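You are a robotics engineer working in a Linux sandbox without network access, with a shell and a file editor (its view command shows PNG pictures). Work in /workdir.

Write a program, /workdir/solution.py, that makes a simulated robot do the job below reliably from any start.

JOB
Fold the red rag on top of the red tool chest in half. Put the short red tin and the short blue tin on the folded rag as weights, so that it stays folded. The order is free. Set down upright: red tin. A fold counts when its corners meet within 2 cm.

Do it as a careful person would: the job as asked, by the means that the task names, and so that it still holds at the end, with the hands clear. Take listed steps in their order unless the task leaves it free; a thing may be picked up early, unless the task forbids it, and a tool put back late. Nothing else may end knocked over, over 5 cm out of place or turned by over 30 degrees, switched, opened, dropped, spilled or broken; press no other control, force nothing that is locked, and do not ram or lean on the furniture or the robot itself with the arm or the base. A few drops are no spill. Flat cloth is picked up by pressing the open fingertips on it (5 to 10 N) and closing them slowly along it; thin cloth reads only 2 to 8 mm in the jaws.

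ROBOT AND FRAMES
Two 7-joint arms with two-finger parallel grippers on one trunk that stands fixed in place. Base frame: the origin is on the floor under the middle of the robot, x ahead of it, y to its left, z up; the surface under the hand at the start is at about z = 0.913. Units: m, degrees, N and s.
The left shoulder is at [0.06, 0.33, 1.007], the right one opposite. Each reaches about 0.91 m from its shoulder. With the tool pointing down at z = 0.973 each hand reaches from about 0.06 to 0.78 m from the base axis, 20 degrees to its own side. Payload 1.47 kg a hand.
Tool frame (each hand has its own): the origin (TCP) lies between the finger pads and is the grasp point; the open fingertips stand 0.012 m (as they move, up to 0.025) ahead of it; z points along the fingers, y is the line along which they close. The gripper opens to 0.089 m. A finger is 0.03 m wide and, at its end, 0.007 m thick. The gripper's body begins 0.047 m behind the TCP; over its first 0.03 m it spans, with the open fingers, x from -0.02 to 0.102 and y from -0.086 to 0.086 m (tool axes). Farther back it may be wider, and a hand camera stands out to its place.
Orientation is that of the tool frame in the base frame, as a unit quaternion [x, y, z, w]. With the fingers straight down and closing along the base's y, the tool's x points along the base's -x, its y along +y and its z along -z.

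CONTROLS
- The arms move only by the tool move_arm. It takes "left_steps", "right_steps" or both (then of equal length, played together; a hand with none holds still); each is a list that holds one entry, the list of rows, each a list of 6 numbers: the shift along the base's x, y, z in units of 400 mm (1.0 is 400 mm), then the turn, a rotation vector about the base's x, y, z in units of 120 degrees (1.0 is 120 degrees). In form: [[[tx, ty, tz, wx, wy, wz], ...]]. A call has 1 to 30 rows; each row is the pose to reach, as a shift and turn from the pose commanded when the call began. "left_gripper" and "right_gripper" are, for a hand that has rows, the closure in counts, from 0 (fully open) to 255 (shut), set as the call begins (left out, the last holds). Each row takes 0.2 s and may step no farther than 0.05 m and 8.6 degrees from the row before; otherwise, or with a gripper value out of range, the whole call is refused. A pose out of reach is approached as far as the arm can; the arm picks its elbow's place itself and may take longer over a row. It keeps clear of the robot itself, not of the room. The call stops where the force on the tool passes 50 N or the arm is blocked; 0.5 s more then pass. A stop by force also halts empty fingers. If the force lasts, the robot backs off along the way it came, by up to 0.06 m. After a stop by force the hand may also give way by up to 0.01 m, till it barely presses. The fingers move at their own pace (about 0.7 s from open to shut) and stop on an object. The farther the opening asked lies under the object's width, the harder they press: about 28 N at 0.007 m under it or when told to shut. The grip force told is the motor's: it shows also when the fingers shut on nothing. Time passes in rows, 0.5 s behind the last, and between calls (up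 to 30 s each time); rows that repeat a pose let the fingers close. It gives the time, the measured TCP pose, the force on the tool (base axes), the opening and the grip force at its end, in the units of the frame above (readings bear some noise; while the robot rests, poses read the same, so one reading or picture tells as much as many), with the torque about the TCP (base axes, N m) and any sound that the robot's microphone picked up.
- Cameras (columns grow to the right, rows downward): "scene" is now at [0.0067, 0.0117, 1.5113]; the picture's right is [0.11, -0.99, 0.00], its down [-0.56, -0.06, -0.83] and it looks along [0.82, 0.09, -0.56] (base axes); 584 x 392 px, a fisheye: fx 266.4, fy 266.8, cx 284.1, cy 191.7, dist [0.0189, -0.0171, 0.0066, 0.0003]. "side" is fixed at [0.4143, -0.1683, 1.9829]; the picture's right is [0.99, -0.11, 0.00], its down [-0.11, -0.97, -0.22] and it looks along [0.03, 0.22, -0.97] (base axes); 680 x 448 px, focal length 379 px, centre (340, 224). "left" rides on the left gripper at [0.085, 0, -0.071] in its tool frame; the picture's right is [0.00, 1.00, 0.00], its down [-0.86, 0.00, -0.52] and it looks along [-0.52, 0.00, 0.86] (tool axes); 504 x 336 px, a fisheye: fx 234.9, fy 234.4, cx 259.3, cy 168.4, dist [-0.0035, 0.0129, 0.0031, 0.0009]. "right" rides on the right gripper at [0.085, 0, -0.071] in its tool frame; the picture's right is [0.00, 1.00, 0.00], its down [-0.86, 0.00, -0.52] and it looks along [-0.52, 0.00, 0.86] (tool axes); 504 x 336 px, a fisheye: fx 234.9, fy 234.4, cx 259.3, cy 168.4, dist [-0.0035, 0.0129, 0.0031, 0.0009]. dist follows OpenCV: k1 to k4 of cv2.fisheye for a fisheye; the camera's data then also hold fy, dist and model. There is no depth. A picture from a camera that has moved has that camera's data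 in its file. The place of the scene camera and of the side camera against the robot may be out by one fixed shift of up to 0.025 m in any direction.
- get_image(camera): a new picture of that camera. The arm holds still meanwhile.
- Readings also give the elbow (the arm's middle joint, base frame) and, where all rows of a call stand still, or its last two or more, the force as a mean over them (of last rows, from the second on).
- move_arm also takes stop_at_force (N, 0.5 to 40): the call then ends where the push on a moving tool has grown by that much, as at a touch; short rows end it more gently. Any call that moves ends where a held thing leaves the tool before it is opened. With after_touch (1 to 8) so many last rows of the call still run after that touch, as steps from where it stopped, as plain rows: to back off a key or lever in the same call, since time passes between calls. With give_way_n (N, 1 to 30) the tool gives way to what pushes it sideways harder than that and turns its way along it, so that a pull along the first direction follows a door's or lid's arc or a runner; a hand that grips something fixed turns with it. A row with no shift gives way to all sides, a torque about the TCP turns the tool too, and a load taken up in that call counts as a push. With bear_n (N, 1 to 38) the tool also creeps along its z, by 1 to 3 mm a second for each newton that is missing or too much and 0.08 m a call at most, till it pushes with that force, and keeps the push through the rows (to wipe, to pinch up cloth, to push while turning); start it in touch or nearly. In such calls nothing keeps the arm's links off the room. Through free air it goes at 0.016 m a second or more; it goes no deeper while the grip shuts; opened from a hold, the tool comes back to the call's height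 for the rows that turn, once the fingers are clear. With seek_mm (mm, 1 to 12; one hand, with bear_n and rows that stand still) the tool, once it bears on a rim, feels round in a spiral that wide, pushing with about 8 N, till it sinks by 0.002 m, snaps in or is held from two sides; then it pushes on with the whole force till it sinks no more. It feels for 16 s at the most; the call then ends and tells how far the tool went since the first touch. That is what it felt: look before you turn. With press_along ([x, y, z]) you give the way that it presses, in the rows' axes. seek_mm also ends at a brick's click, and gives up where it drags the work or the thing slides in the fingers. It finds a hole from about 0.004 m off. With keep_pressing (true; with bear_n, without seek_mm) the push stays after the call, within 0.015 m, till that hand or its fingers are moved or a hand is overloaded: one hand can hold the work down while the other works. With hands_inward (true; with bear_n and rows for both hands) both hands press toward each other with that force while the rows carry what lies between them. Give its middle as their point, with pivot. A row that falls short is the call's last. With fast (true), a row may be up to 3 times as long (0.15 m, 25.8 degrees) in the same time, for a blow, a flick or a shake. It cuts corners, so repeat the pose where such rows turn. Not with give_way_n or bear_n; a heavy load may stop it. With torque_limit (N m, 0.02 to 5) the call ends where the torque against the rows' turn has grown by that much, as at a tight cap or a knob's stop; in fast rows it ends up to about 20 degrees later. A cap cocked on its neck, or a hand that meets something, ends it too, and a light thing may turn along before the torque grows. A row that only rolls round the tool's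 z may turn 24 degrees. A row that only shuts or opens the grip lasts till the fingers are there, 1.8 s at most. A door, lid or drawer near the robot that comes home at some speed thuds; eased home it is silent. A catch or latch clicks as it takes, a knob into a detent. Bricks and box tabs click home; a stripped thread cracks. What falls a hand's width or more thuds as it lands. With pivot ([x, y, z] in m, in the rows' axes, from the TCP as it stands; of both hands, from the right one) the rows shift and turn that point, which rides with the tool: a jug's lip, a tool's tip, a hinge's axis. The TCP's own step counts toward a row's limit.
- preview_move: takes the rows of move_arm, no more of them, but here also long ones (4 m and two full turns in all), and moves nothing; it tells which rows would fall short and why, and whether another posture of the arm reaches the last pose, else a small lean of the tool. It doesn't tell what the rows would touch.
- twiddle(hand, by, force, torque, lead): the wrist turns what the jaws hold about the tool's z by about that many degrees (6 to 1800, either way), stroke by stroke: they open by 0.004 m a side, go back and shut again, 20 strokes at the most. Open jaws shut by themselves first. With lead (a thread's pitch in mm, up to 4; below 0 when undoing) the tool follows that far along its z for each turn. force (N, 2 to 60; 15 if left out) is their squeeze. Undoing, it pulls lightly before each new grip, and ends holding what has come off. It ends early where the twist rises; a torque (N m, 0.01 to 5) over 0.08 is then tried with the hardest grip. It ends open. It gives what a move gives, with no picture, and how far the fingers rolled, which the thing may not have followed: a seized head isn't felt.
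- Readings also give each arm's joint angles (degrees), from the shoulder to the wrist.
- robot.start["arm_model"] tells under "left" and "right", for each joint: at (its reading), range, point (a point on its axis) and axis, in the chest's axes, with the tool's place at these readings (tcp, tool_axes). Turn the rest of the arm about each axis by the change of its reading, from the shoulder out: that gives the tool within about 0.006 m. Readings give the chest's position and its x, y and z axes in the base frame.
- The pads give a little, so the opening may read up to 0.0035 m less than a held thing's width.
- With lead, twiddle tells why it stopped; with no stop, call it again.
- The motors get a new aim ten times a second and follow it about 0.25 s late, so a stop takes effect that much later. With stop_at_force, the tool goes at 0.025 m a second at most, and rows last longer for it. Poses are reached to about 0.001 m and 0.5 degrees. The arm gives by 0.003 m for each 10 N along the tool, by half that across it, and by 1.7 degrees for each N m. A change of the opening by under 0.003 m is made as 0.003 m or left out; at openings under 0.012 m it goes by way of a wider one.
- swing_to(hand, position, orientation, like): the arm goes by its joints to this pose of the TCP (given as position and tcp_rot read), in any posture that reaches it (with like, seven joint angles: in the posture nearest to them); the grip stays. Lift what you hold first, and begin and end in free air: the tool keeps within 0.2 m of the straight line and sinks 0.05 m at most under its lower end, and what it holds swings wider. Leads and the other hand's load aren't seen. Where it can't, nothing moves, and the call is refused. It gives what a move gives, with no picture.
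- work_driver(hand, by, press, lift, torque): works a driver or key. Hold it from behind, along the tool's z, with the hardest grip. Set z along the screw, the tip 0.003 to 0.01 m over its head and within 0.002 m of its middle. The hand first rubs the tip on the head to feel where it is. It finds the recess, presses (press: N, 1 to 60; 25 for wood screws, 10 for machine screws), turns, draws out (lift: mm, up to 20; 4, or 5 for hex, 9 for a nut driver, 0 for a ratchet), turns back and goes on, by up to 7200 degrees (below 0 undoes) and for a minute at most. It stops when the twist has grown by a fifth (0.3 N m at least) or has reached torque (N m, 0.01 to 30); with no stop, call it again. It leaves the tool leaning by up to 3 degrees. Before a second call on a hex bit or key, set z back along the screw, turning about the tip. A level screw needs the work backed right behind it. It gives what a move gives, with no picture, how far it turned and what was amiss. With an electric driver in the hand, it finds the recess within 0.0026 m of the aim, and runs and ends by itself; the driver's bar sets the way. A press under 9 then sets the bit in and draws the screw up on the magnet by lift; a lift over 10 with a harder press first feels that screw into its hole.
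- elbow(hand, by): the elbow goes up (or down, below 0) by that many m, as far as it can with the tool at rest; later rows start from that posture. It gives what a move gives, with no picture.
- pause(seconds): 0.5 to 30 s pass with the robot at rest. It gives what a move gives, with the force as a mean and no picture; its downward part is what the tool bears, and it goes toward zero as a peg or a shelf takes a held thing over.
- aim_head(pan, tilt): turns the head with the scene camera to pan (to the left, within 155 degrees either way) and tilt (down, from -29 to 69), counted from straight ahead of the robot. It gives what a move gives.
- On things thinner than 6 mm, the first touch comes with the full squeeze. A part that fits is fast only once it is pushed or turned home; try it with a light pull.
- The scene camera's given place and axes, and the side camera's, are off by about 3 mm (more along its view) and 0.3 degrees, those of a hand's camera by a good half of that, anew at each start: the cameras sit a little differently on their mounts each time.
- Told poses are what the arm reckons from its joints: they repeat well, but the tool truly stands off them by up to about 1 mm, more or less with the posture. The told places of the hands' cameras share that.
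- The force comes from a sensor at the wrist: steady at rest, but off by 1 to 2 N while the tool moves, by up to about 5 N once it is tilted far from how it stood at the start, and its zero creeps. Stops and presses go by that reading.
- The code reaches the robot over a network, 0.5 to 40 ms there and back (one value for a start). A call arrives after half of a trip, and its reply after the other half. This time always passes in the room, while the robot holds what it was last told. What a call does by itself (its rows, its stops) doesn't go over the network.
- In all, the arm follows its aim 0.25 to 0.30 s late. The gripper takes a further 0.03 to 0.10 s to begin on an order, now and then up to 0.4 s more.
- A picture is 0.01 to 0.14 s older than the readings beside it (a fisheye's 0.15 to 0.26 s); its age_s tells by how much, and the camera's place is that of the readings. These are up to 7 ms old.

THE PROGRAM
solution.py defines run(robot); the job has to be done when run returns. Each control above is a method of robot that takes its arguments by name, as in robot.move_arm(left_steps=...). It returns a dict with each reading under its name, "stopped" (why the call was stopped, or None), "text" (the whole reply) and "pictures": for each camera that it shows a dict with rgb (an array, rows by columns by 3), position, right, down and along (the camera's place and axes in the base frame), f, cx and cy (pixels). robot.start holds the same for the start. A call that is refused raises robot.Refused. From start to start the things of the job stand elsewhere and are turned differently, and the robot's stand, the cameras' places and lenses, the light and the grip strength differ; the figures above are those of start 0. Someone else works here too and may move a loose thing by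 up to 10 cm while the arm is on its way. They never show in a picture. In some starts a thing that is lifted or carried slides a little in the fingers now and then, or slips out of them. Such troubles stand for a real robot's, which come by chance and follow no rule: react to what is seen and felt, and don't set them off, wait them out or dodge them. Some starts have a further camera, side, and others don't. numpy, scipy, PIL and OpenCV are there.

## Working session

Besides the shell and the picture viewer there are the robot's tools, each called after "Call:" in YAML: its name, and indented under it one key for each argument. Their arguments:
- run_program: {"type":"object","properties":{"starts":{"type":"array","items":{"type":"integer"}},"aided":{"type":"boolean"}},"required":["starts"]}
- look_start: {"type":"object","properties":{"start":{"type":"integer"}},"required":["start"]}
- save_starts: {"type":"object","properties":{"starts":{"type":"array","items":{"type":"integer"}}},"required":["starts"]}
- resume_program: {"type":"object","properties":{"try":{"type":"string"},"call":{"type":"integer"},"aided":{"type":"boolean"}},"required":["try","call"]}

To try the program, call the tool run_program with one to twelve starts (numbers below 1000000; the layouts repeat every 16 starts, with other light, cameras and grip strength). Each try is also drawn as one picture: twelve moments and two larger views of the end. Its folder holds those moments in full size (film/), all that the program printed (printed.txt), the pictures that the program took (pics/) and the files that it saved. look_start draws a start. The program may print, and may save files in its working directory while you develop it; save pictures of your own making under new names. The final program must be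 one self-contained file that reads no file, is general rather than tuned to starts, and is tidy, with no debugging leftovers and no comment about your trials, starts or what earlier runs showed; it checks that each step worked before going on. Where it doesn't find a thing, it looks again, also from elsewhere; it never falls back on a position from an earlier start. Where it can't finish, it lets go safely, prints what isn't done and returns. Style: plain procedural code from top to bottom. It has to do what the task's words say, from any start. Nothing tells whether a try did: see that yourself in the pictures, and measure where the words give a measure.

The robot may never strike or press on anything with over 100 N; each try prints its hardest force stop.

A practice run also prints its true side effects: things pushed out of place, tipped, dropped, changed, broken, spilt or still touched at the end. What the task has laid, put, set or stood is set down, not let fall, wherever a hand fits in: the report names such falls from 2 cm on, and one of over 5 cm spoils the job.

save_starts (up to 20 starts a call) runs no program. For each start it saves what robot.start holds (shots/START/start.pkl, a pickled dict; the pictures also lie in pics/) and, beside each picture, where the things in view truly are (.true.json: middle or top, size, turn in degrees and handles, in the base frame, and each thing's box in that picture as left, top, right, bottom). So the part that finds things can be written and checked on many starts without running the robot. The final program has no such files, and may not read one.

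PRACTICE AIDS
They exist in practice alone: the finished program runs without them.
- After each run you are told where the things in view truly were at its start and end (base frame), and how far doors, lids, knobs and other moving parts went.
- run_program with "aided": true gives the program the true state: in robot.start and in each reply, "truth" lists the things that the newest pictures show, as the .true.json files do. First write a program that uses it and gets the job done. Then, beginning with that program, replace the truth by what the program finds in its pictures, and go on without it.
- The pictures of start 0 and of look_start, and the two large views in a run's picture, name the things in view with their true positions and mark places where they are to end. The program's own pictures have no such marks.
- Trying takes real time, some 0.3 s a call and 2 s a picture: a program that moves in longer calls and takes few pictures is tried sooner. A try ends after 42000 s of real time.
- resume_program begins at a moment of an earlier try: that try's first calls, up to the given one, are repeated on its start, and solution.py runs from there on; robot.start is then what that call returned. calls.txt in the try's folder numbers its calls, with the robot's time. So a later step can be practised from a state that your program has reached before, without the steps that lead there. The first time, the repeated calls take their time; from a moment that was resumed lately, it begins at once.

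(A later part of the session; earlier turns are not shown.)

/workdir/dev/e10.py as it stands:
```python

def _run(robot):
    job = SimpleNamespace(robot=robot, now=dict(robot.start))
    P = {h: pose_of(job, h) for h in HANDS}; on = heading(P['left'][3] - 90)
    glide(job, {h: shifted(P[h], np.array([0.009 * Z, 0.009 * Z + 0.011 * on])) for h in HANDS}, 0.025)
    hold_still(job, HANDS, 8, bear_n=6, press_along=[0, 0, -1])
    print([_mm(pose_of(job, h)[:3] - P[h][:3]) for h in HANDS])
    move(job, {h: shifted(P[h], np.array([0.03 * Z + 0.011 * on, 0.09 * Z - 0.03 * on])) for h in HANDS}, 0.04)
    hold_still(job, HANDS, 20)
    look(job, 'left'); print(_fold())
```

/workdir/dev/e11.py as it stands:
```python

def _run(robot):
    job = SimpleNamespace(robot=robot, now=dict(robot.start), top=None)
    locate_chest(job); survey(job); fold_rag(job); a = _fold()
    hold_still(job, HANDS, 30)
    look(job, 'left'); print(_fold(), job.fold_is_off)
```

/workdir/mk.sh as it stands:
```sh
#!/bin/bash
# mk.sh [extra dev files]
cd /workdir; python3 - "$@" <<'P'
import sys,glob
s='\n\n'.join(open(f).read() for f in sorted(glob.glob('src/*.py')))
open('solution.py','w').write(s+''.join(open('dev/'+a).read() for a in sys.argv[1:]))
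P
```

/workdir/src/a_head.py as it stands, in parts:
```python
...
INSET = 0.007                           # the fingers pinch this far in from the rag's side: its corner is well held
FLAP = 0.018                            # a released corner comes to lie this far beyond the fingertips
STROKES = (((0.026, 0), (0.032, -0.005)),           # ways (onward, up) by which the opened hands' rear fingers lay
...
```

Call:
run_program:
  starts: [1008,1035,1010,227,1016,1014,1017,1020,1013,1025]
  aided: true

```text
start 1008: the program crashed; ended at 0 s after 2 calls; force stops 0; side effects: none; picture: runs/030_start1008/film.png
truly, at the start (base frame, m): shop rag middle [0.569, -0.051, 0.914], its own corners [[0.665, 0.149, 0.914], [0.38, 0.048, 0.914], [0.476, -0.241, 0.914], [0.761, -0.14, 0.914]], 100% lying open; mechanic's chest top top [0.57, 0.1, 0.913], turned -90.0 degrees; paste tin middle [0.683, 0.319, 0.948], turned -74.0 degrees; tips tin middle [0.418, 0.42, 0.938], turned 65.0 degrees; wax tin middle [0.53, 0.411, 0.943], turned 180.0 degrees; mechanic chest wrenches drawer middle [0.496, 0.1, 0.836], slid to 0.0 (shut 0.0, open 0.344)
truly, at the end (base frame, m): shop rag middle [0.569, -0.051, 0.914], its own corners [[0.665, 0.149, 0.914], [0.38, 0.048, 0.914], [0.476, -0.241, 0.914], [0.761, -0.14, 0.914]], 100% lying open; mechanic's chest top top [0.57, 0.1, 0.913], turned -90.0 degrees; paste tin middle [0.683, 0.319, 0.948], turned -74.0 degrees; tips tin middle [0.418, 0.42, 0.938], turned 65.0 degrees; wax tin middle [0.53, 0.411, 0.943], turned 180.0 degrees; mechanic chest wrenches drawer middle [0.496, 0.1, 0.836], slid to 0.0 (shut 0.0, open 0.344)
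truly, parts that move: mechanic chest wrenches drawer slides from 0 (shut) to 344 (open) mm: 0 at the start, 0 to 0 on the way, 0 at the end
Traceback (most recent call last):
  File "solution.py", line 978, in run
    try: _run(_Spy(robot))
         ~~~~^^^^^^^^^^^^^
  File "solution.py", line 985, in _run
    locate_chest(job); survey(job); fold_rag(job); a = _fold()
                       ~~~~~~^^^^^
  File "solution.py", line 937, in g
    r = f(*a, **k)
  File "solution.py", line 598, in survey
    park(job)
    ~~~~^^^^^
  File "solution.py", line 560, in park
    stopped = glide(job, {hand: way_to(job, hand, PARKED[hand]) for hand in HANDS}, gap=OPEN)
                                ~~~~~~^^^^^^^^^^^^^^^^^^^^^^^^^
  File "solution.py", line 535, in way_to
    return max(ways, key=lambda way: min(room_at(job, hand, way[:-1], points).min(), 0.02))
  File "solution.py", line 535, in <lambda>
    return max(ways, key=lambda way: min(room_at(job, hand, way[:-1], points).min(), 0.02))
                                         ~~~~~~~^^^^^^^^^^^^^^^^^^^^^^^^^^^^^
  File "solution.py", line 526, in room_at
    rooms += [distance_to(tin, points) for tin in job.tins.values() if tin.name != but]
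                                                  ^^^^^^^^
AttributeError: 'types.SimpleNamespace' object has no attribute 'tins'

start 1035: the program crashed; ended at 0 s after 2 calls; force stops 0; side effects: none; picture: runs/030_start1035/film.png
truly, at the start (base frame, m): shop rag middle [0.569, -0.101, 0.914], its own corners [[0.665, 0.099, 0.914], [0.38, -0.002, 0.914], [0.476, -0.291, 0.914], [0.761, -0.19, 0.914]], 100% lying open; mechanic's chest top top [0.57, 0.05, 0.913], turned -90.0 degrees; paste tin middle [0.403, 0.15, 0.948], turned 51.0 degrees; tips tin middle [0.62, 0.218, 0.938], turned -111.0 degrees; mechanic chest wrenches drawer middle [0.496, 0.05, 0.836], slid to 0.0 (shut 0.0, open 0.344)
truly, at the end (base frame, m): shop rag middle [0.569, -0.101, 0.914], its own corners [[0.665, 0.099, 0.914], [0.38, -0.002, 0.914], [0.476, -0.291, 0.914], [0.761, -0.19, 0.914]], 100% lying open; mechanic's chest top top [0.57, 0.05, 0.913], turned -90.0 degrees; paste tin middle [0.403, 0.15, 0.948], turned 51.0 degrees; tips tin middle [0.62, 0.218, 0.938], turned -111.0 degrees; mechanic chest wrenches drawer middle [0.496, 0.05, 0.836], slid to 0.0 (shut 0.0, open 0.344)
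truly, parts that move: mechanic chest wrenches drawer slides from 0 (shut) to 344 (open) mm: 0 at the start, 0 to 0 on the way, 0 at the end
Traceback (most recent call last):
  File "solution.py", line 978, in run
    try: _run(_Spy(robot))
         ~~~~^^^^^^^^^^^^^
  File "solution.py", line 985, in _run
    locate_chest(job); survey(job); fold_rag(job); a = _fold()
                       ~~~~~~^^^^^
  File "solution.py", line 937, in g
    r = f(*a, **k)
  File "solution.py", line 598, in survey
    park(job)
    ~~~~^^^^^
  File "solution.py", line 560, in park
    stopped = glide(job, {hand: way_to(job, hand, PARKED[hand]) for hand in HANDS}, gap=OPEN)
                                ~~~~~~^^^^^^^^^^^^^^^^^^^^^^^^^
  File "solution.py", line 535, in way_to
    return max(ways, key=lambda way: min(room_at(job, hand, way[:-1], points).min(), 0.02))
  File "solution.py", line 535, in <lambda>
    return max(ways, key=lambda way: min(room_at(job, hand, way[:-1], points).min(), 0.02))
                                         ~~~~~~~^^^^^^^^^^^^^^^^^^^^^^^^^^^^^
  File "solution.py", line 526, in room_at
    rooms += [distance_to(tin, points) for tin in job.tins.values() if tin.name != but]
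                                                  ^^^^^^^^
AttributeError: 'types.SimpleNamespace' object has no attribute 'tins'

start 1010: the program crashed; ended at 0 s after 2 calls; force stops 0; side effects: none; picture: runs/030_start1010/film.png
truly, at the start (base frame, m): shop rag middle [0.569, -0.051, 0.914], its own corners [[0.665, 0.149, 0.914], [0.38, 0.048, 0.914], [0.476, -0.241, 0.914], [0.761, -0.139, 0.914]], 100% lying open; mechanic's chest top top [0.57, 0.1, 0.913], turned -90.0 degrees; paste tin middle [0.526, 0.225, 0.948], turned 21.0 degrees; tips tin middle [0.671, 0.225, 0.938], turned 174.0 degrees; wax tin middle [0.602, 0.38, 0.943], turned 180.0 degrees; mechanic chest wrenches drawer middle [0.496, 0.1, 0.836], slid to 0.0 (shut 0.0, open 0.344)
truly, at the end (base frame, m): shop rag middle [0.569, -0.051, 0.914], its own corners [[0.665, 0.149, 0.914], [0.38, 0.048, 0.914], [0.476, -0.241, 0.914], [0.761, -0.139, 0.914]], 100% lying open; mechanic's chest top top [0.57, 0.1, 0.913], turned -90.0 degrees; paste tin middle [0.526, 0.225, 0.948], turned 21.0 degrees; tips tin middle [0.671, 0.225, 0.938], turned 174.0 degrees; wax tin middle [0.602, 0.38, 0.943], turned 180.0 degrees; mechanic chest wrenches drawer middle [0.496, 0.1, 0.836], slid to 0.0 (shut 0.0, open 0.344)
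truly, parts that move: mechanic chest wrenches drawer slides from 0 (shut) to 344 (open) mm: 0 at the start, 0 to 0 on the way, 0 at the end
Traceback (most recent call last):
  File "solution.py", line 978, in run
    try: _run(_Spy(robot))
         ~~~~^^^^^^^^^^^^^
  File "solution.py", line 985, in _run
    locate_chest(job); survey(job); fold_rag(job); a = _fold()
                       ~~~~~~^^^^^
  File "solution.py", line 937, in g
    r = f(*a, **k)
  File "solution.py", line 598, in survey
    park(job)
    ~~~~^^^^^
  File "solution.py", line 560, in park
    stopped = glide(job, {hand: way_to(job, hand, PARKED[hand]) for hand in HANDS}, gap=OPEN)
                                ~~~~~~^^^^^^^^^^^^^^^^^^^^^^^^^
  File "solution.py", line 535, in way_to
    return max(ways, key=lambda way: min(room_at(job, hand, way[:-1], points).min(), 0.02))
  File "solution.py", line 535, in <lambda>
    return max(ways, key=lambda way: min(room_at(job, hand, way[:-1], points).min(), 0.02))
                                         ~~~~~~~^^^^^^^^^^^^^^^^^^^^^^^^^^^^^
  File "solution.py", line 526, in room_at
    rooms += [distance_to(tin, points) for tin in job.tins.values() if tin.name != but]
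                                                  ^^^^^^^^
AttributeError: 'types.SimpleNamespace' object has no attribute 'tins'

start 227: the program crashed; ended at 0 s after 2 calls; force stops 0; side effects: none; picture: runs/030_start227/film.png
truly, at the start (base frame, m): shop rag middle [0.519, -0.101, 0.914], its own corners [[0.615, 0.099, 0.914], [0.33, -0.002, 0.914], [0.426, -0.291, 0.914], [0.711, -0.19, 0.914]], 100% lying open; mechanic's chest top top [0.52, 0.05, 0.913], turned -90.0 degrees; paste tin middle [0.677, 0.201, 0.948], turned 113.0 degrees; tips tin middle [0.69, 0.131, 0.938], turned 175.0 degrees; mechanic chest wrenches drawer middle [0.446, 0.05, 0.836], slid to 0.0 (shut 0.0, open 0.344); wax tin middle [0.613, 0.33, 0.943], turned 180.0 degrees; tee hex key middle [0.71, -0.075, 1.398], turned -90.0 degrees; tee hex key middle [0.71, -0.24, 1.395], turned -90.0 degrees; tee hex key middle [0.71, 0.255, 1.404], turned -90.0 degrees; tee hex key middle [0.71, 0.09, 1.401], turned -90.0 degrees
truly, at the end (base frame, m): shop rag middle [0.519, -0.101, 0.914], its own corners [[0.615, 0.099, 0.914], [0.33, -0.002, 0.914], [0.426, -0.291, 0.914], [0.711, -0.19, 0.914]], 100% lying open; mechanic's chest top top [0.52, 0.05, 0.913], turned -90.0 degrees; paste tin middle [0.677, 0.201, 0.948], turned 113.0 degrees; tips tin middle [0.69, 0.131, 0.938], turned 175.0 degrees; mechanic chest wrenches drawer middle [0.446, 0.05, 0.836], slid to 0.0 (shut 0.0, open 0.344); wax tin middle [0.613, 0.33, 0.943], turned 180.0 degrees; tee hex key middle [0.71, -0.075, 1.398], turned -90.0 degrees; tee hex key middle [0.71, -0.24, 1.395], turned -90.0 degrees; tee hex key middle [0.71, 0.255, 1.404], turned -90.0 degrees;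 tee hex key middle [0.71, 0.09, 1.401], turned -90.0 degrees
truly, parts that move: mechanic chest wrenches drawer slides from 0 (shut) to 344 (open) mm: 0 at the start, 0 to 0 on the way, 0 at the end
Traceback (most recent call last):
  File "solution.py", line 978, in run
    try: _run(_Spy(robot))
         ~~~~^^^^^^^^^^^^^
  File "solution.py", line 985, in _run
    locate_chest(job); survey(job); fold_rag(job); a = _fold()
                       ~~~~~~^^^^^
  File "solution.py", line 937, in g
    r = f(*a, **k)
  File "solution.py", line 598, in survey
    park(job)
    ~~~~^^^^^
  File "solution.py", line 560, in park
    stopped = glide(job, {hand: way_to(job, hand, PARKED[hand]) for hand in HANDS}, gap=OPEN)
                                ~~~~~~^^^^^^^^^^^^^^^^^^^^^^^^^
  File "solution.py", line 535, in way_to
    return max(ways, key=lambda way: min(room_at(job, hand, way[:-1], points).min(), 0.02))
  File "solution.py", line 535, in <lambda>
    return max(ways, key=lambda way: min(room_at(job, hand, way[:-1], points).min(), 0.02))
                                         ~~~~~~~^^^^^^^^^^^^^^^^^^^^^^^^^^^^^
  File "solution.py", line 526, in room_at
    rooms += [distance_to(tin, points) for tin in job.tins.values() if tin.name != but]
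                                                  ^^^^^^^^
AttributeError: 'types.SimpleNamespace' object has no attribute 'tins'

start 1016: the program crashed; ended at 0 s after 2 calls; force stops 0; side effects: none; picture: runs/030_start1016/film.png
truly, at the start (base frame, m): shop rag middle [0.519, -0.051, 0.914], its own corners [[0.615, 0.149, 0.914], [0.33, 0.048, 0.914], [0.426, -0.241, 0.914], [0.711, -0.14, 0.914]], 100% lying open; mechanic's chest top top [0.52, 0.1, 0.913], turned -90.0 degrees; paste tin middle [0.381, 0.284, 0.948], turned -68.0 degrees; tips tin middle [0.664, 0.244, 0.938], turned 163.0 degrees; mechanic chest wrenches drawer middle [0.446, 0.1, 0.836], slid to 0.0 (shut 0.0, open 0.344); wax tin middle [0.581, 0.38, 0.943], turned 180.0 degrees; mechanic chest sockets drawer middle [0.446, 0.1, 0.761], slid to 0.0 (shut 0.0, open 0.344); tee hex key middle [0.71, -0.19, 1.395], turned -90.0 degrees; tee hex key middle [0.71, -0.025, 1.398], turned -90.0 degrees
truly, at the end (base frame, m): shop rag middle [0.519, -0.051, 0.914], its own corners [[0.615, 0.149, 0.914], [0.33, 0.048, 0.914], [0.426, -0.241, 0.914], [0.711, -0.14, 0.914]], 100% lying open; mechanic's chest top top [0.52, 0.1, 0.913], turned -90.0 degrees; paste tin middle [0.381, 0.284, 0.948], turned -68.0 degrees; tips tin middle [0.664, 0.244, 0.938], turned 163.0 degrees; mechanic chest wrenches drawer middle [0.446, 0.1, 0.836], slid to 0.0 (shut 0.0, open 0.344); wax tin middle [0.581, 0.38, 0.943], turned 180.0 degrees; mechanic chest sockets drawer middle [0.446, 0.1, 0.761], slid to 0.0 (shut 0.0, open 0.344); tee hex key middle [0.71, -0.19, 1.395], turned -90.0 degrees; tee hex key middle [0.71, -0.025, 1.398], turned -90.0 degrees
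truly, parts that move: mechanic chest wrenches drawer slides from 0 (shut) to 344 (open) mm: 0 at the start, 0 to 0 on the way, 0 at the end; mechanic chest sockets drawer slides from 0 (shut) to 344 (open) mm: 0 at the start, 0 to 0 on the way, 0 at the end
Traceback (most recent call last):
  File "solution.py", line 978, in run
    try: _run(_Spy(robot))
         ~~~~^^^^^^^^^^^^^
  File "solution.py", line 985, in _run
    locate_chest(job); survey(job); fold_rag(job); a = _fold()
                       ~~~~~~^^^^^
  File "solution.py", line 937, in g
    r = f(*a, **k)
  File "solution.py", line 598, in survey
    park(job)
    ~~~~^^^^^
  File "solution.py", line 560, in park
    stopped = glide(job, {hand: way_to(job, hand, PARKED[hand]) for hand in HANDS}, gap=OPEN)
                                ~~~~~~^^^^^^^^^^^^^^^^^^^^^^^^^
  File "solution.py", line 535, in way_to
    return max(ways, key=lambda way: min(room_at(job, hand, way[:-1], points).min(), 0.02))
  File "solution.py", line 535, in <lambda>
    return max(ways, key=lambda way: min(room_at(job, hand, way[:-1], points).min(), 0.02))
                                         ~~~~~~~^^^^^^^^^^^^^^^^^^^^^^^^^^^^^
  File "solution.py", line 526, in room_at
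    rooms += [distance_to(tin, points) for tin in job.tins.values() if tin.name != but]
                                                  ^^^^^^^^
AttributeError: 'types.SimpleNamespace' object has no attribute 'tins'

start 1014: the program crashed; ended at 0 s after 2 calls; force stops 0; side effects: none; picture: runs/030_start1014/film.png
truly, at the start (base frame, m): shop rag middle [0.569, -0.001, 0.914], its own corners [[0.665, 0.199, 0.914], [0.38, 0.098, 0.914], [0.476, -0.191, 0.914], [0.761, -0.09, 0.914]], 100% lying open; mechanic's chest top top [0.57, 0.15, 0.913], turned -90.0 degrees; paste tin middle [0.648, 0.272, 0.948], turned 154.0 degrees; tips tin middle [0.57, 0.407, 0.938], turned 49.0 degrees; mechanic chest wrenches drawer middle [0.496, 0.15, 0.836], slid to 0.0 (shut 0.0, open 0.344); wax tin middle [0.651, 0.43, 0.943], turned 180.0 degrees; mechanic chest sockets drawer middle [0.496, 0.15, 0.761], slid to 0.0 (shut 0.0, open 0.344)
truly, at the end (base frame, m): shop rag middle [0.569, -0.001, 0.914], its own corners [[0.665, 0.199, 0.914], [0.38, 0.098, 0.914], [0.476, -0.191, 0.914], [0.761, -0.09, 0.914]], 100% lying open; mechanic's chest top top [0.57, 0.15, 0.913], turned -90.0 degrees; paste tin middle [0.648, 0.272, 0.948], turned 154.0 degrees; tips tin middle [0.57, 0.407, 0.938], turned 49.0 degrees; mechanic chest wrenches drawer middle [0.496, 0.15, 0.836], slid to 0.0 (shut 0.0, open 0.344); wax tin middle [0.651, 0.43, 0.943], turned 180.0 degrees; mechanic chest sockets drawer middle [0.496, 0.15, 0.761], slid to 0.0 (shut 0.0, open 0.344)
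truly, parts that move: mechanic chest wrenches drawer slides from 0 (shut) to 344 (open) mm: 0 at the start, 0 to 0 on the way, 0 at the end; mechanic chest sockets drawer slides from 0 (shut) to 344 (open) mm: 0 at the start, 0 to 0 on the way, 0 at the end
Traceback (most recent call last):
  File "solution.py", line 978, in run
    try: _run(_Spy(robot))
         ~~~~^^^^^^^^^^^^^
  File "solution.py", line 985, in _run
    locate_chest(job); survey(job); fold_rag(job); a = _fold()
                       ~~~~~~^^^^^
  File "solution.py", line 937, in g
    r = f(*a, **k)
  File "solution.py", line 598, in survey
    park(job)
    ~~~~^^^^^
  File "solution.py", line 560, in park
    stopped = glide(job, {hand: way_to(job, hand, PARKED[hand]) for hand in HANDS}, gap=OPEN)
                                ~~~~~~^^^^^^^^^^^^^^^^^^^^^^^^^
  File "solution.py", line 535, in way_to
    return max(ways, key=lambda way: min(room_at(job, hand, way[:-1], points).min(), 0.02))
  File "solution.py", line 535, in <lambda>
    return max(ways, key=lambda way: min(room_at(job, hand, way[:-1], points).min(), 0.02))
                                         ~~~~~~~^^^^^^^^^^^^^^^^^^^^^^^^^^^^^
  File "solution.py", line 526, in room_at
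    rooms += [distance_to(tin, points) for tin in job.tins.values() if tin.name != but]
                                                  ^^^^^^^^
AttributeError: 'types.SimpleNamespace' object has no attribute 'tins'

start 1017: the program crashed; ended at 0 s after 2 calls; force stops 0; side effects: none; picture: runs/030_start1017/film.png
truly, at the start (base frame, m): shop rag middle [0.569, -0.101, 0.914], its own corners [[0.665, 0.099, 0.914], [0.38, -0.002, 0.914], [0.476, -0.291, 0.914], [0.761, -0.189, 0.914]], 100% lying open; mechanic's chest top top [0.57, 0.05, 0.913], turned -90.0 degrees; paste tin middle [0.444, 0.193, 0.948], turned 33.0 degrees; tips tin middle [0.617, 0.3, 0.938], turned 177.0 degrees; wax tin middle [0.53, 0.284, 0.943], turned 180.0 degrees; mechanic chest wrenches drawer middle [0.496, 0.05, 0.836], slid to 0.0 (shut 0.0, open 0.344); tee hex key middle [0.76, -0.075, 1.398], turned -90.0 degrees
truly, at the end (base frame, m): shop rag middle [0.569, -0.101, 0.914], its own corners [[0.665, 0.099, 0.914], [0.38, -0.002, 0.914], [0.476, -0.291, 0.914], [0.761, -0.189, 0.914]], 100% lying open; mechanic's chest top top [0.57, 0.05, 0.913], turned -90.0 degrees; paste tin middle [0.444, 0.193, 0.948], turned 33.0 degrees; tips tin middle [0.617, 0.3, 0.938], turned 177.0 degrees; wax tin middle [0.53, 0.284, 0.943], turned 180.0 degrees; mechanic chest wrenches drawer middle [0.496, 0.05, 0.836], slid to 0.0 (shut 0.0, open 0.344); tee hex key middle [0.76, -0.075, 1.398], turned -90.0 degrees
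truly, parts that move: mechanic chest wrenches drawer slides from 0 (shut) to 344 (open) mm: 0 at the start, 0 to 0 on the way, 0 at the end
Traceback (most recent call last):
  File "solution.py", line 978, in run
    try: _run(_Spy(robot))
         ~~~~^^^^^^^^^^^^^
  File "solution.py", line 985, in _run
    locate_chest(job); survey(job); fold_rag(job); a = _fold()
                       ~~~~~~^^^^^
  File "solution.py", line 937, in g
    r = f(*a, **k)
  File "solution.py", line 598, in survey
    park(job)
    ~~~~^^^^^
  File "solution.py", line 560, in park
    stopped = glide(job, {hand: way_to(job, hand, PARKED[hand]) for hand in HANDS}, gap=OPEN)
                                ~~~~~~^^^^^^^^^^^^^^^^^^^^^^^^^
  File "solution.py", line 535, in way_to
    return max(ways, key=lambda way: min(room_at(job, hand, way[:-1], points).min(), 0.02))
  File "solution.py", line 535, in <lambda>
    return max(ways, key=lambda way: min(room_at(job, hand, way[:-1], points).min(), 0.02))
                                         ~~~~~~~^^^^^^^^^^^^^^^^^^^^^^^^^^^^^
  File "solution.py", line 526, in room_at
    rooms += [distance_to(tin, points) for tin in job.tins.values() if tin.name != but]
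                                                  ^^^^^^^^
AttributeError: 'types.SimpleNamespace' object has no attribute 'tins'

start 1020: the program crashed; ended at 0 s after 2 calls; force stops 0; side effects: none; picture: runs/030_start1020/film.png
truly, at the start (base frame, m): shop rag middle [0.569, -0.101, 0.914], its own corners [[0.665, 0.099, 0.914], [0.38, -0.002, 0.914], [0.476, -0.291, 0.914], [0.761, -0.19, 0.914]], 100% lying open; mechanic's chest top top [0.57, 0.05, 0.913], turned -90.0 degrees; paste tin middle [0.418, 0.212, 0.948], turned -168.0 degrees; tips tin middle [0.588, 0.325, 0.938], turned 173.0 degrees; wax tin middle [0.431, 0.33, 0.943], turned 180.0 degrees; mechanic chest wrenches drawer middle [0.496, 0.05, 0.836], slid to 0.0 (shut 0.0, open 0.344); tee hex key middle [0.76, -0.075, 1.398], turned -90.0 degrees; mechanic chest sockets drawer middle [0.496, 0.05, 0.761], slid to 0.0 (shut 0.0, open 0.344)
truly, at the end (base frame, m): shop rag middle [0.569, -0.101, 0.914], its own corners [[0.665, 0.099, 0.914], [0.38, -0.002, 0.914], [0.476, -0.291, 0.914], [0.761, -0.19, 0.914]], 100% lying open; mechanic's chest top top [0.57, 0.05, 0.913], turned -90.0 degrees; paste tin middle [0.418, 0.212, 0.948], turned -168.0 degrees; tips tin middle [0.588, 0.325, 0.938], turned 173.0 degrees; wax tin middle [0.431, 0.33, 0.943], turned 180.0 degrees; mechanic chest wrenches drawer middle [0.496, 0.05, 0.836], slid to 0.0 (shut 0.0, open 0.344); tee hex key middle [0.76, -0.075, 1.398], turned -90.0 degrees; mechanic chest sockets drawer middle [0.496, 0.05, 0.761], slid to 0.0 (shut 0.0, open 0.344)
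truly, parts that move: mechanic chest wrenches drawer slides from 0 (shut) to 344 (open) mm: 0 at the start, 0 to 0 on the way, 0 at the end; mechanic chest sockets drawer slides from 0 (shut) to 344 (open) mm: 0 at the start, 0 to 0 on the way, 0 at the end
Traceback (most recent call last):
  File "solution.py", line 978, in run
    try: _run(_Spy(robot))
         ~~~~^^^^^^^^^^^^^
  File "solution.py", line 985, in _run
    locate_chest(job); survey(job); fold_rag(job); a = _fold()
                       ~~~~~~^^^^^
  File "solution.py", line 937, in g
    r = f(*a, **k)
  File "solution.py", line 598, in survey
    park(job)
    ~~~~^^^^^
  File "solution.py", line 560, in park
    stopped = glide(job, {hand: way_to(job, hand, PARKED[hand]) for hand in HANDS}, gap=OPEN)
                                ~~~~~~^^^^^^^^^^^^^^^^^^^^^^^^^
  File "solution.py", line 535, in way_to
    return max(ways, key=lambda way: min(room_at(job, hand, way[:-1], points).min(), 0.02))
  File "solution.py", line 535, in <lambda>
    return max(ways, key=lambda way: min(room_at(job, hand, way[:-1], points).min(), 0.02))
                                         ~~~~~~~^^^^^^^^^^^^^^^^^^^^^^^^^^^^^
  File "solution.py", line 526, in room_at
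    rooms += [distance_to(tin, points) for tin in job.tins.values() if tin.name != but]
                                                  ^^^^^^^^
AttributeError: 'types.SimpleNamespace' object has no attribute 'tins'

start 1013: the program crashed; ended at 0 s after 2 calls; force stops 0; side effects: none; picture: runs/030_start1013/film.png
truly, at the start (base frame, m): shop rag middle [0.519, -0.051, 0.914], its own corners [[0.615, 0.149, 0.914], [0.33, 0.048, 0.914], [0.426, -0.241, 0.914], [0.711, -0.14, 0.914]], 100% lying open; mechanic's chest top top [0.52, 0.1, 0.913], turned -90.0 degrees; paste tin middle [0.359, 0.359, 0.948], turned -14.0 degrees; tips tin middle [0.563, 0.229, 0.938], turned -129.0 degrees; wax tin middle [0.48, 0.44, 0.943], turned 180.0 degrees; mechanic chest wrenches drawer middle [0.446, 0.1, 0.836], slid to 0.0 (shut 0.0, open 0.344); mechanic chest sockets drawer middle [0.446, 0.1, 0.761], slid to 0.0 (shut 0.0, open 0.344); tee hex key middle [0.71, -0.19, 1.395], turned -90.0 degrees; tee hex key middle [0.71, -0.025, 1.398], turned -90.0 degrees
truly, at the end (base frame, m): shop rag middle [0.519, -0.051, 0.914], its own corners [[0.615, 0.149, 0.914], [0.33, 0.048, 0.914], [0.426, -0.241, 0.914], [0.711, -0.14, 0.914]], 100% lying open; mechanic's chest top top [0.52, 0.1, 0.913], turned -90.0 degrees; paste tin middle [0.359, 0.359, 0.948], turned -14.0 degrees; tips tin middle [0.563, 0.229, 0.938], turned -129.0 degrees; wax tin middle [0.48, 0.44, 0.943], turned 180.0 degrees; mechanic chest wrenches drawer middle [0.446, 0.1, 0.836], slid to 0.0 (shut 0.0, open 0.344); mechanic chest sockets drawer middle [0.446, 0.1, 0.761], slid to 0.0 (shut 0.0, open 0.344); tee hex key middle [0.71, -0.19, 1.395],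 turned -90.0 degrees; tee hex key middle [0.71, -0.025, 1.398], turned -90.0 degrees
truly, parts that move: mechanic chest wrenches drawer slides from 0 (shut) to 344 (open) mm: 0 at the start, 0 to 0 on the way, 0 at the end; mechanic chest sockets drawer slides from 0 (shut) to 344 (open) mm: 0 at the start, 0 to 0 on the way, 0 at the end
Traceback (most recent call last):
  File "solution.py", line 978, in run
    try: _run(_Spy(robot))
         ~~~~^^^^^^^^^^^^^
  File "solution.py", line 985, in _run
    locate_chest(job); survey(job); fold_rag(job); a = _fold()
                       ~~~~~~^^^^^
  File "solution.py", line 937, in g
    r = f(*a, **k)
  File "solution.py", line 598, in survey
    park(job)
    ~~~~^^^^^
  File "solution.py", line 560, in park
    stopped = glide(job, {hand: way_to(job, hand, PARKED[hand]) for hand in HANDS}, gap=OPEN)
                                ~~~~~~^^^^^^^^^^^^^^^^^^^^^^^^^
  File "solution.py", line 535, in way_to
    return max(ways, key=lambda way: min(room_at(job, hand, way[:-1], points).min(), 0.02))
  File "solution.py", line 535, in <lambda>
    return max(ways, key=lambda way: min(room_at(job, hand, way[:-1], points).min(), 0.02))
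                                         ~~~~~~~^^^^^^^^^^^^^^^^^^^^^^^^^^^^^
  File "solution.py", line 526, in room_at
    rooms += [distance_to(tin, points) for tin in job.tins.values() if tin.name != but]
                                                  ^^^^^^^^
AttributeError: 'types.SimpleNamespace' object has no attribute 'tins'

start 1025: the program crashed; ended at 0 s after 2 calls; force stops 0; side effects: none; picture: runs/030_start1025/film.png
truly, at the start (base frame, m): shop rag middle [0.569, -0.101, 0.914], its own corners [[0.665, 0.099, 0.914], [0.38, -0.002, 0.914], [0.476, -0.291, 0.914], [0.761, -0.189, 0.914]], 100% lying open; mechanic's chest top top [0.57, 0.05, 0.913], turned -90.0 degrees; paste tin middle [0.401, 0.363, 0.948], turned -99.0 degrees; tips tin middle [0.769, 0.361, 0.938], turned -4.0 degrees; wax tin middle [0.61, 0.33, 0.943], turned 180.0 degrees; mechanic chest wrenches drawer middle [0.496, 0.05, 0.836], slid to 0.0 (shut 0.0, open 0.344); tee hex key middle [0.76, -0.075, 1.398], turned -90.0 degrees
truly, at the end (base frame, m): shop rag middle [0.569, -0.101, 0.914], its own corners [[0.665, 0.099, 0.914], [0.38, -0.002, 0.914], [0.476, -0.291, 0.914], [0.761, -0.189, 0.914]], 100% lying open; mechanic's chest top top [0.57, 0.05, 0.913], turned -90.0 degrees; paste tin middle [0.401, 0.363, 0.948], turned -99.0 degrees; tips tin middle [0.769, 0.361, 0.938], turned -4.0 degrees; wax tin middle [0.61, 0.33, 0.943], turned 180.0 degrees; mechanic chest wrenches drawer middle [0.496, 0.05, 0.836], slid to 0.0 (shut 0.0, open 0.344); tee hex key middle [0.76, -0.075, 1.398], turned -90.0 degrees
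truly, parts that move: mechanic chest wrenches drawer slides from 0 (shut) to 344 (open) mm: 0 at the start, 0 to 0 on the way, 0 at the end
Traceback (most recent call last):
  File "solution.py", line 978, in run
    try: _run(_Spy(robot))
         ~~~~^^^^^^^^^^^^^
  File "solution.py", line 985, in _run
    locate_chest(job); survey(job); fold_rag(job); a = _fold()
                       ~~~~~~^^^^^
  File "solution.py", line 937, in g
    r = f(*a, **k)
  File "solution.py", line 598, in survey
    park(job)
    ~~~~^^^^^
  File "solution.py", line 560, in park
    stopped = glide(job, {hand: way_to(job, hand, PARKED[hand]) for hand in HANDS}, gap=OPEN)
                                ~~~~~~^^^^^^^^^^^^^^^^^^^^^^^^^
  File "solution.py", line 535, in way_to
    return max(ways, key=lambda way: min(room_at(job, hand, way[:-1], points).min(), 0.02))
  File "solution.py", line 535, in <lambda>
    return max(ways, key=lambda way: min(room_at(job, hand, way[:-1], points).min(), 0.02))
                                         ~~~~~~~^^^^^^^^^^^^^^^^^^^^^^^^^^^^^
  File "solution.py", line 526, in room_at
    rooms += [distance_to(tin, points) for tin in job.tins.values() if tin.name != but]
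                                                  ^^^^^^^^
AttributeError: 'types.SimpleNamespace' object has no attribute 'tins'
```

```bash
cd /workdir && sed -i 's/top=None)/top=None, tins={})/' dev/e11.py && ./mk.sh dbg.py e11.py
```

```text
(no output)
```

Call:
run_program:
  starts: [1008,1035]
  aided: true

```text
start 1008: the program ran to its end; ended at 68 s after 37 calls; force stops 0; side effects: none; picture: runs/031_start1008/film.png
truly, at the start (base frame, m): shop rag middle [0.569, -0.051, 0.914], its own corners [[0.665, 0.149, 0.914], [0.38, 0.048, 0.914], [0.476, -0.241, 0.914], [0.761, -0.14, 0.914]], 100% lying open; mechanic's chest top top [0.57, 0.1, 0.913], turned -90.0 degrees; paste tin middle [0.683, 0.319, 0.948], turned -74.0 degrees; tips tin middle [0.418, 0.42, 0.938], turned 65.0 degrees; wax tin middle [0.53, 0.411, 0.943], turned 180.0 degrees; mechanic chest wrenches drawer middle [0.496, 0.1, 0.836], slid to 0.0 (shut 0.0, open 0.344)
truly, at the end (base frame, m): shop rag middle [0.648, -0.019, 0.915], its own corners [[0.678, 0.153, 0.914], [0.676, 0.146, 0.923], [0.757, -0.142, 0.922], [0.754, -0.141, 0.914]], 52% lying open; mechanic's chest top top [0.57, 0.1, 0.913], turned -90.0 degrees; paste tin middle [0.683, 0.319, 0.948], turned -74.0 degrees; tips tin middle [0.418, 0.42, 0.938], turned 65.0 degrees; mechanic chest wrenches drawer middle [0.496, 0.1, 0.836], slid to 0.0 (shut 0.0, open 0.344); mechanic chest sockets drawer middle [0.496, 0.1, 0.761], slid to 0.0 (shut 0.0, open 0.344); wax tin middle [0.53, 0.411, 0.943], turned 180.0 degrees; mechanic chest drills drawer middle [0.496, 0.1, 0.686], slid to 0.0 (shut 0.0, open 0.344); tee hex key middle [0.76, -0.19, 1.395], turned -90.0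 degrees; tee hex key middle [0.76, 0.14, 1.401], turned -90.0 degrees; tee hex key middle [0.76, -0.025, 1.398], turned -90.0 degrees
truly, parts that move: mechanic chest wrenches drawer slides from 0 (shut) to 344 (open) mm: 0 at the start, 0 to 0 on the way, 0 at the end; tip twelve drawer slides from 0 (shut) to 144 (open) mm: 0 at the start, 0 to 0 on the way, 0 at the end; tip five drawer slides from 0 (shut) to 144 (open) mm: 0 at the start, 0 to 0 on the way, 0 at the end; mechanic chest sockets drawer slides from 0 (shut) to 344 (open) mm: 0 at the start, 0 to 0 on the way, 0 at the end; mechanic chest drills drawer slides from 0 (shut) to 344 (open) mm: 0 at the start, 0 to 0 on the way, 0 at the end; mechanic chest files drawer slides from 0 (shut) to 344 (open) mm: 0 at the start, 0 to 0 on the way, 0 at the end; mechanic chest clamps drawer slides from 0 (shut) to 344 (open) mm: 0 at the start, 0 to 0 on the way, 0 at the end
fold L[-4, -6, 9] R[3, -2, 8] top 0.926 False

start 1035: the program ran to its end; ended at 69 s after 37 calls; force stops 0; side effects: none; picture: runs/031_start1035/film.png
truly, at the start (base frame, m): shop rag middle [0.569, -0.101, 0.914], its own corners [[0.665, 0.099, 0.914], [0.38, -0.002, 0.914], [0.476, -0.291, 0.914], [0.761, -0.19, 0.914]], 100% lying open; mechanic's chest top top [0.57, 0.05, 0.913], turned -90.0 degrees; paste tin middle [0.403, 0.15, 0.948], turned 51.0 degrees; tips tin middle [0.62, 0.218, 0.938], turned -111.0 degrees; mechanic chest wrenches drawer middle [0.496, 0.05, 0.836], slid to 0.0 (shut 0.0, open 0.344)
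truly, at the end (base frame, m): shop rag middle [0.651, -0.072, 0.915], its own corners [[0.662, 0.1, 0.914], [0.654, 0.094, 0.925], [0.772, -0.183, 0.923], [0.765, -0.187, 0.914]], 53% lying open; mechanic's chest top top [0.57, 0.05, 0.913], turned -90.0 degrees; paste tin middle [0.403, 0.15, 0.948], turned 51.0 degrees; tips tin middle [0.62, 0.218, 0.938], turned -111.0 degrees; mechanic chest wrenches drawer middle [0.496, 0.05, 0.836], slid to 0.0 (shut 0.0, open 0.344); wax tin middle [0.661, 0.33, 0.943], turned 180.0 degrees; mechanic chest sockets drawer middle [0.496, 0.05, 0.761], slid to 0.0 (shut 0.0, open 0.344); mechanic chest drills drawer middle [0.496, 0.05, 0.686], slid to 0.0 (shut 0.0, open 0.344); tee hex key middle [0.76, -0.24, 1.395], turned -90.0 degrees; tee hex key middle [0.76, -0.075, 1.398], turned -90.0 degrees; tee hex key middle [0.76, 0.09, 1.401], turned -90.0 degrees; mechanic chest files drawer middle [0.496, 0.05, 0.611], slid to 0.0 (shut 0.0, open 0.344)
truly, parts that move: mechanic chest wrenches drawer slides from 0 (shut) to 344 (open) mm: 0 at the start, 0 to 0 on the way, 0 at the end; mechanic chest sockets drawer slides from 0 (shut) to 344 (open) mm: 0 at the start, 0 to 0 on the way, 0 at the end; mechanic chest drills drawer slides from 0 (shut) to 344 (open) mm: 0 at the start, 0 to 0 on the way, 0 at the end; mechanic chest files drawer slides from 0 (shut) to 344 (open) mm: 0 at the start, 0 to 0 on the way, 0 at the end; tip five drawer slides from 0 (shut) to 144 (open) mm: 0 at the start, 0 to 0 on the way, 0 at the end; mechanic chest clamps drawer slides from 0 (shut) to 344 (open) mm: 0 at the start, 0 to 0 on the way, 0 at the end
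fold L[-10, -3, 11] R[8, 1, 9] top 0.927 False
```

```bash
cd /workdir && sed -i 's/^FLAP = 0.018/FLAP = 0.016/' src/a_head.py && sed -i 's/0.009 \* Z/0.012 * Z/g; s/0.011 \* on/0.010 * on/g' dev/e10.py && ./mk.sh dbg.py e10.py
```

```text
(no output)
```

Call:
resume_program:
  try: "026_start1035"
  call: 31
  aided: true

```text
start 1035: the program ran to its end; ended at 66 s after 5 calls; force stops 0; side effects: none; picture: runs/032_start1035/film.png
truly, at the start (base frame, m): shop rag middle [0.569, -0.101, 0.914], its own corners [[0.665, 0.099, 0.914], [0.38, -0.002, 0.914], [0.476, -0.291, 0.914], [0.761, -0.19, 0.914]], 100% lying open; mechanic's chest top top [0.57, 0.05, 0.913], turned -90.0 degrees; paste tin middle [0.403, 0.15, 0.948], turned 51.0 degrees; tips tin middle [0.62, 0.218, 0.938], turned -111.0 degrees; mechanic chest wrenches drawer middle [0.496, 0.05, 0.836], slid to 0.0 (shut 0.0, open 0.344)
truly, at the end (base frame, m): shop rag middle [0.656, -0.062, 0.915], its own corners [[0.682, 0.109, 0.914], [0.694, 0.105, 0.923], [0.765, -0.184, 0.922], [0.756, -0.186, 0.914]], 54% lying open; mechanic's chest top top [0.57, 0.05, 0.913], turned -90.0 degrees; paste tin middle [0.403, 0.15, 0.948], turned 51.0 degrees; tips tin middle [0.62, 0.218, 0.938], turned -111.0 degrees; mechanic chest wrenches drawer middle [0.496, 0.05, 0.836], slid to 0.0 (shut 0.0, open 0.344); wax tin middle [0.661, 0.33, 0.943], turned 180.0 degrees; mechanic chest sockets drawer middle [0.496, 0.05, 0.761], slid to 0.0 (shut 0.0, open 0.344); mechanic chest drills drawer middle [0.496, 0.05, 0.686], slid to 0.0 (shut 0.0, open 0.344); tee hex key middle [0.76, -0.24, 1.395], turned -90.0 degrees; tee hex key middle [0.76, -0.075,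 1.398], turned -90.0 degrees; tee hex key middle [0.76, 0.09, 1.401], turned -90.0 degrees; mechanic chest files drawer middle [0.496, 0.05, 0.611], slid to 0.0 (shut 0.0, open 0.344)
truly, parts that move: mechanic chest wrenches drawer slides from 0 (shut) to 344 (open) mm: 0 at the start, 0 to 0 on the way, 0 at the end; mechanic chest sockets drawer slides from 0 (shut) to 344 (open) mm: 0 at the start, 0 to 0 on the way, 0 at the end; mechanic chest drills drawer slides from 0 (shut) to 344 (open) mm: 0 at the start, 0 to 0 on the way, 0 at the end; mechanic chest files drawer slides from 0 (shut) to 344 (open) mm: 0 at the start, 0 to 0 on the way, 0 at the end
[[9, 4, -1], [10, 3, -2]]
fold L[11, -7, 9] R[9, 0, 8] top 0.926
```

Call:
resume_program:
  try: "025_start1008"
  call: 29
  aided: true

```text
start 1008: the program ran to its end; ended at 65 s after 5 calls; force stops 0; side effects: none; picture: runs/033_start1008/film.png
truly, at the start (base frame, m): shop rag middle [0.569, -0.051, 0.914], its own corners [[0.665, 0.149, 0.914], [0.38, 0.048, 0.914], [0.476, -0.241, 0.914], [0.761, -0.14, 0.914]], 100% lying open; mechanic's chest top top [0.57, 0.1, 0.913], turned -90.0 degrees; paste tin middle [0.683, 0.319, 0.948], turned -74.0 degrees; tips tin middle [0.418, 0.42, 0.938], turned 65.0 degrees; wax tin middle [0.53, 0.411, 0.943], turned 180.0 degrees; mechanic chest wrenches drawer middle [0.496, 0.1, 0.836], slid to 0.0 (shut 0.0, open 0.344)
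truly, at the end (base frame, m): shop rag middle [0.657, -0.009, 0.915], its own corners [[0.686, 0.162, 0.914], [0.696, 0.156, 0.922], [0.766, -0.134, 0.921], [0.757, -0.134, 0.914]], 54% lying open; mechanic's chest top top [0.57, 0.1, 0.913], turned -90.0 degrees; paste tin middle [0.683, 0.319, 0.948], turned -74.0 degrees; tips tin middle [0.418, 0.42, 0.938], turned 65.0 degrees; mechanic chest wrenches drawer middle [0.496, 0.1, 0.836], slid to 0.0 (shut 0.0, open 0.344); mechanic chest sockets drawer middle [0.496, 0.1, 0.761], slid to 0.0 (shut 0.0, open 0.344); wax tin middle [0.53, 0.411, 0.943], turned 180.0 degrees; mechanic chest drills drawer middle [0.496, 0.1, 0.686], slid to 0.0 (shut 0.0, open 0.344); tee hex key middle [0.76, -0.19, 1.395], turned -90.0 degrees; tee hex key middle [0.76, -0.025, 1.398], turned -90.0 degrees; tee hex key middle [0.76, 0.14, 1.401], turned -90.0 degrees; mechanic chest files drawer middle [0.496, 0.1, 0.611], slid to 0.0 (shut 0.0, open 0.344)
truly, parts that move: mechanic chest wrenches drawer slides from 0 (shut) to 344 (open) mm: 0 at the start, 0 to 0 on the way, 0 at the end; mechanic chest sockets drawer slides from 0 (shut) to 344 (open) mm: 0 at the start, 0 to 0 on the way, 0 at the end; mechanic chest drills drawer slides from 0 (shut) to 344 (open) mm: 0 at the start, 0 to 0 on the way, 0 at the end; mechanic chest files drawer slides from 0 (shut) to 344 (open) mm: 0 at the start, 0 to 0 on the way, 0 at the end
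[[9, 3, 0], [10, 3, -1]]
fold L[8, -8, 8] R[9, -2, 7] top 0.926
```

```bash
cd /workdir && ./mk.sh && python3 -c "import solution" && awk 'length>120{print FILENAME":"FNR": "length}' solution.py; sed -n 58,76p runs/026_start1075/calls.txt | tr '\n' '|'; sed -n 1,40p solution.py
```

```text
58 118.4 s preview_move|59 118.4 s get_image|60 122.7 s move_arm|61 124.6 s move_arm|62 126.5 s move_arm|63 128.2 s move_arm|64 129.5 s move_arm|65 131.3 s move_arm|66 132.8 s move_arm|67 137.2 s move_arm|68 140.3 s move_arm|69 140.3 s get_image|70 140.4 s get_image|71 142.8 s move_arm|72 142.8 s get_image|73 142.9 s get_image|74 145.3 s move_arm|75 145.4 s get_image|76 145.4 s get_image|"""Fold the red rag on the red tool chest in half and weigh it down with the red and the blue tin."""
from contextlib import suppress
from types import SimpleNamespace

import cv2
import numpy as np
from scipy import ndimage
from scipy.spatial.transform import Rotation

X, Y, Z = np.eye(3)
HANDS = ("left", "right")
SIDE = {"left": 1, "right": -1}
SHOULDER = {hand: np.array([0.06, SIDE[hand] * 0.33, 1.007]) for hand in HANDS}
PARKED = {hand: np.array([0.33, SIDE[hand] * 0.36, 1.17, SIDE[hand] * 35, 0, 0]) for hand in HANDS}
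PARKED_JOINTS = [0, -35, 0, 114, 0, 101, -150]
DOWN = Rotation.from_quat([0, 1, 0, 0])
OPEN = 0.089
WRIST = 0.247                           # from the TCP back to the wrist's axis
UPPER_ARM, FOREARM = 0.298, 0.351

TOP_Z = 0.913                           # height of the chest's top
TOP_HALF = np.array([0.222, 0.352])     # half depth and half width of its red border
TIN_SIZE = {"red": (0.034, 0.070), "blue": (0.029, 0.050), "grey": (0.024, 0.060)}   # radius, height
RED_LABEL = ((-0.41, 0.41, 110, 0.0), (-0.37, -0.17, 62, 0.3),       # field and lines of print: from, to (in
             (-0.14, 0.19, 50, 0.85), (0.21, 0.34, 38, 0.55))        # tin heights), half angle, paleness
CLOTH = 0.002                           # thickness of the rag
WEIGHTS = ("red", "blue")
WALL = 0.03                             # room between the chest's back edge and the wall
WALL_TOOLS = (0.36, 0.04)               # tools on the wall hang down to this height over the top, and this far in
PINCH = 0.033                           # opening that sets one finger on the rag's edge and one beside it
INSET = 0.007                           # the fingers pinch this far in from the rag's side: its corner is well held
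FLAP = 0.016                            # a released corner comes to lie this far beyond the fingertips
STROKES = (((0.026, 0), (0.032, -0.005)),           # ways (onward, up) by which the opened hands' rear fingers lay
           ((0.032, -0.004), (0.042, -0.004)))      # the released corners over; each ends in a press
HOVER = 0.085                           # the hand waits this far above a grip
CARRY = 0.044                           # carrying height: a tin that slips gets free and is not dragged along
MARGINS = (0.004, -0.002)               # room asked beyond the hand's generous outline: usually, and in a tight spot
STEPS = 30                              # moves and retries before giving up
```

Call:
resume_program:
  try: "026_start1075"
  call: 67

```text
start 1075: the program ran to its end; ended at 412 s after 121 calls; force stops 0; side effects: none; picture: runs/034_start1075/film.png
truly, at the start (base frame, m): shop rag middle [0.519, -0.101, 0.914], its own corners [[0.615, 0.099, 0.914], [0.33, -0.002, 0.914], [0.426, -0.291, 0.914], [0.711, -0.19, 0.914]], 100% lying open; mechanic's chest top top [0.52, 0.05, 0.913], turned -90.0 degrees; paste tin middle [0.677, 0.201, 0.948], turned 113.0 degrees; tips tin middle [0.69, 0.131, 0.938], turned 175.0 degrees; mechanic chest wrenches drawer middle [0.446, 0.05, 0.836], slid to 0.0 (shut 0.0, open 0.344); tee hex key middle [0.71, 0.09, 1.401], turned -90.0 degrees; tee hex key middle [0.71, 0.255, 1.404], turned -90.0 degrees; mechanic chest sockets drawer middle [0.446, 0.05, 0.761], slid to 0.0 (shut 0.0, open 0.344); wax tin middle [0.613, 0.33, 0.943], turned 180.0 degrees; tee hex key middle [0.71, -0.075, 1.398], turned -90.0 degrees
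truly, at the end (base frame, m): shop rag middle [0.601, -0.067, 0.915], its own corners [[0.63, 0.104, 0.914], [0.624, 0.097, 0.923], [0.709, -0.191, 0.923], [0.703, -0.191, 0.914]], 53% lying open; mechanic's chest top top [0.52, 0.05, 0.913], turned -90.0 degrees; paste tin middle [0.591, -0.023, 0.95], turned -81.0 degrees; tips tin middle [0.616, -0.112, 0.94], turned 157.0 degrees; wax tin middle [0.613, 0.33, 0.943], turned 180.0 degrees; tip twelve drawer middle [0.629, -0.67, 1.157], slid to 0.0 (shut 0.0, open 0.144); tip five drawer middle [0.629, -0.67, 1.085], slid to 0.0 (shut 0.0, open 0.144)
truly, parts that move: mechanic chest wrenches drawer slides from 0 (shut) to 344 (open) mm: 0 at the start, 0 to 0 on the way, 0 at the end; mechanic chest sockets drawer slides from 0 (shut) to 344 (open) mm: 0 at the start, 0 to 0 on the way, 0 at the end; tip five drawer slides from 0 (shut) to 144 (open) mm: 0 at the start, 0 to 0 on the way, 0 at the end; mechanic chest drills drawer slides from 0 (shut) to 344 (open) mm: 0 at the start, 0 to 0 on the way, 0 at the end; mechanic chest files drawer slides from 0 (shut) to 344 (open) mm: 0 at the start, 0 to 0 on the way, 0 at the end; mechanic chest clamps drawer slides from 0 (shut) to 344 (open) mm: 0 at the start, 0 to 0 on the way, 0 at the end; shroud five drawer slides from 0 (shut) to 144 (open) mm: 0 at the start, 0 to 0 on the way, 0 at the end; tip twelve drawer slides from 0 (shut) to 144 (open) mm: 0 at the start, 0 to 0 on the way, 0 at the end
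Done: the rag is folded and both tins stand on it.
```

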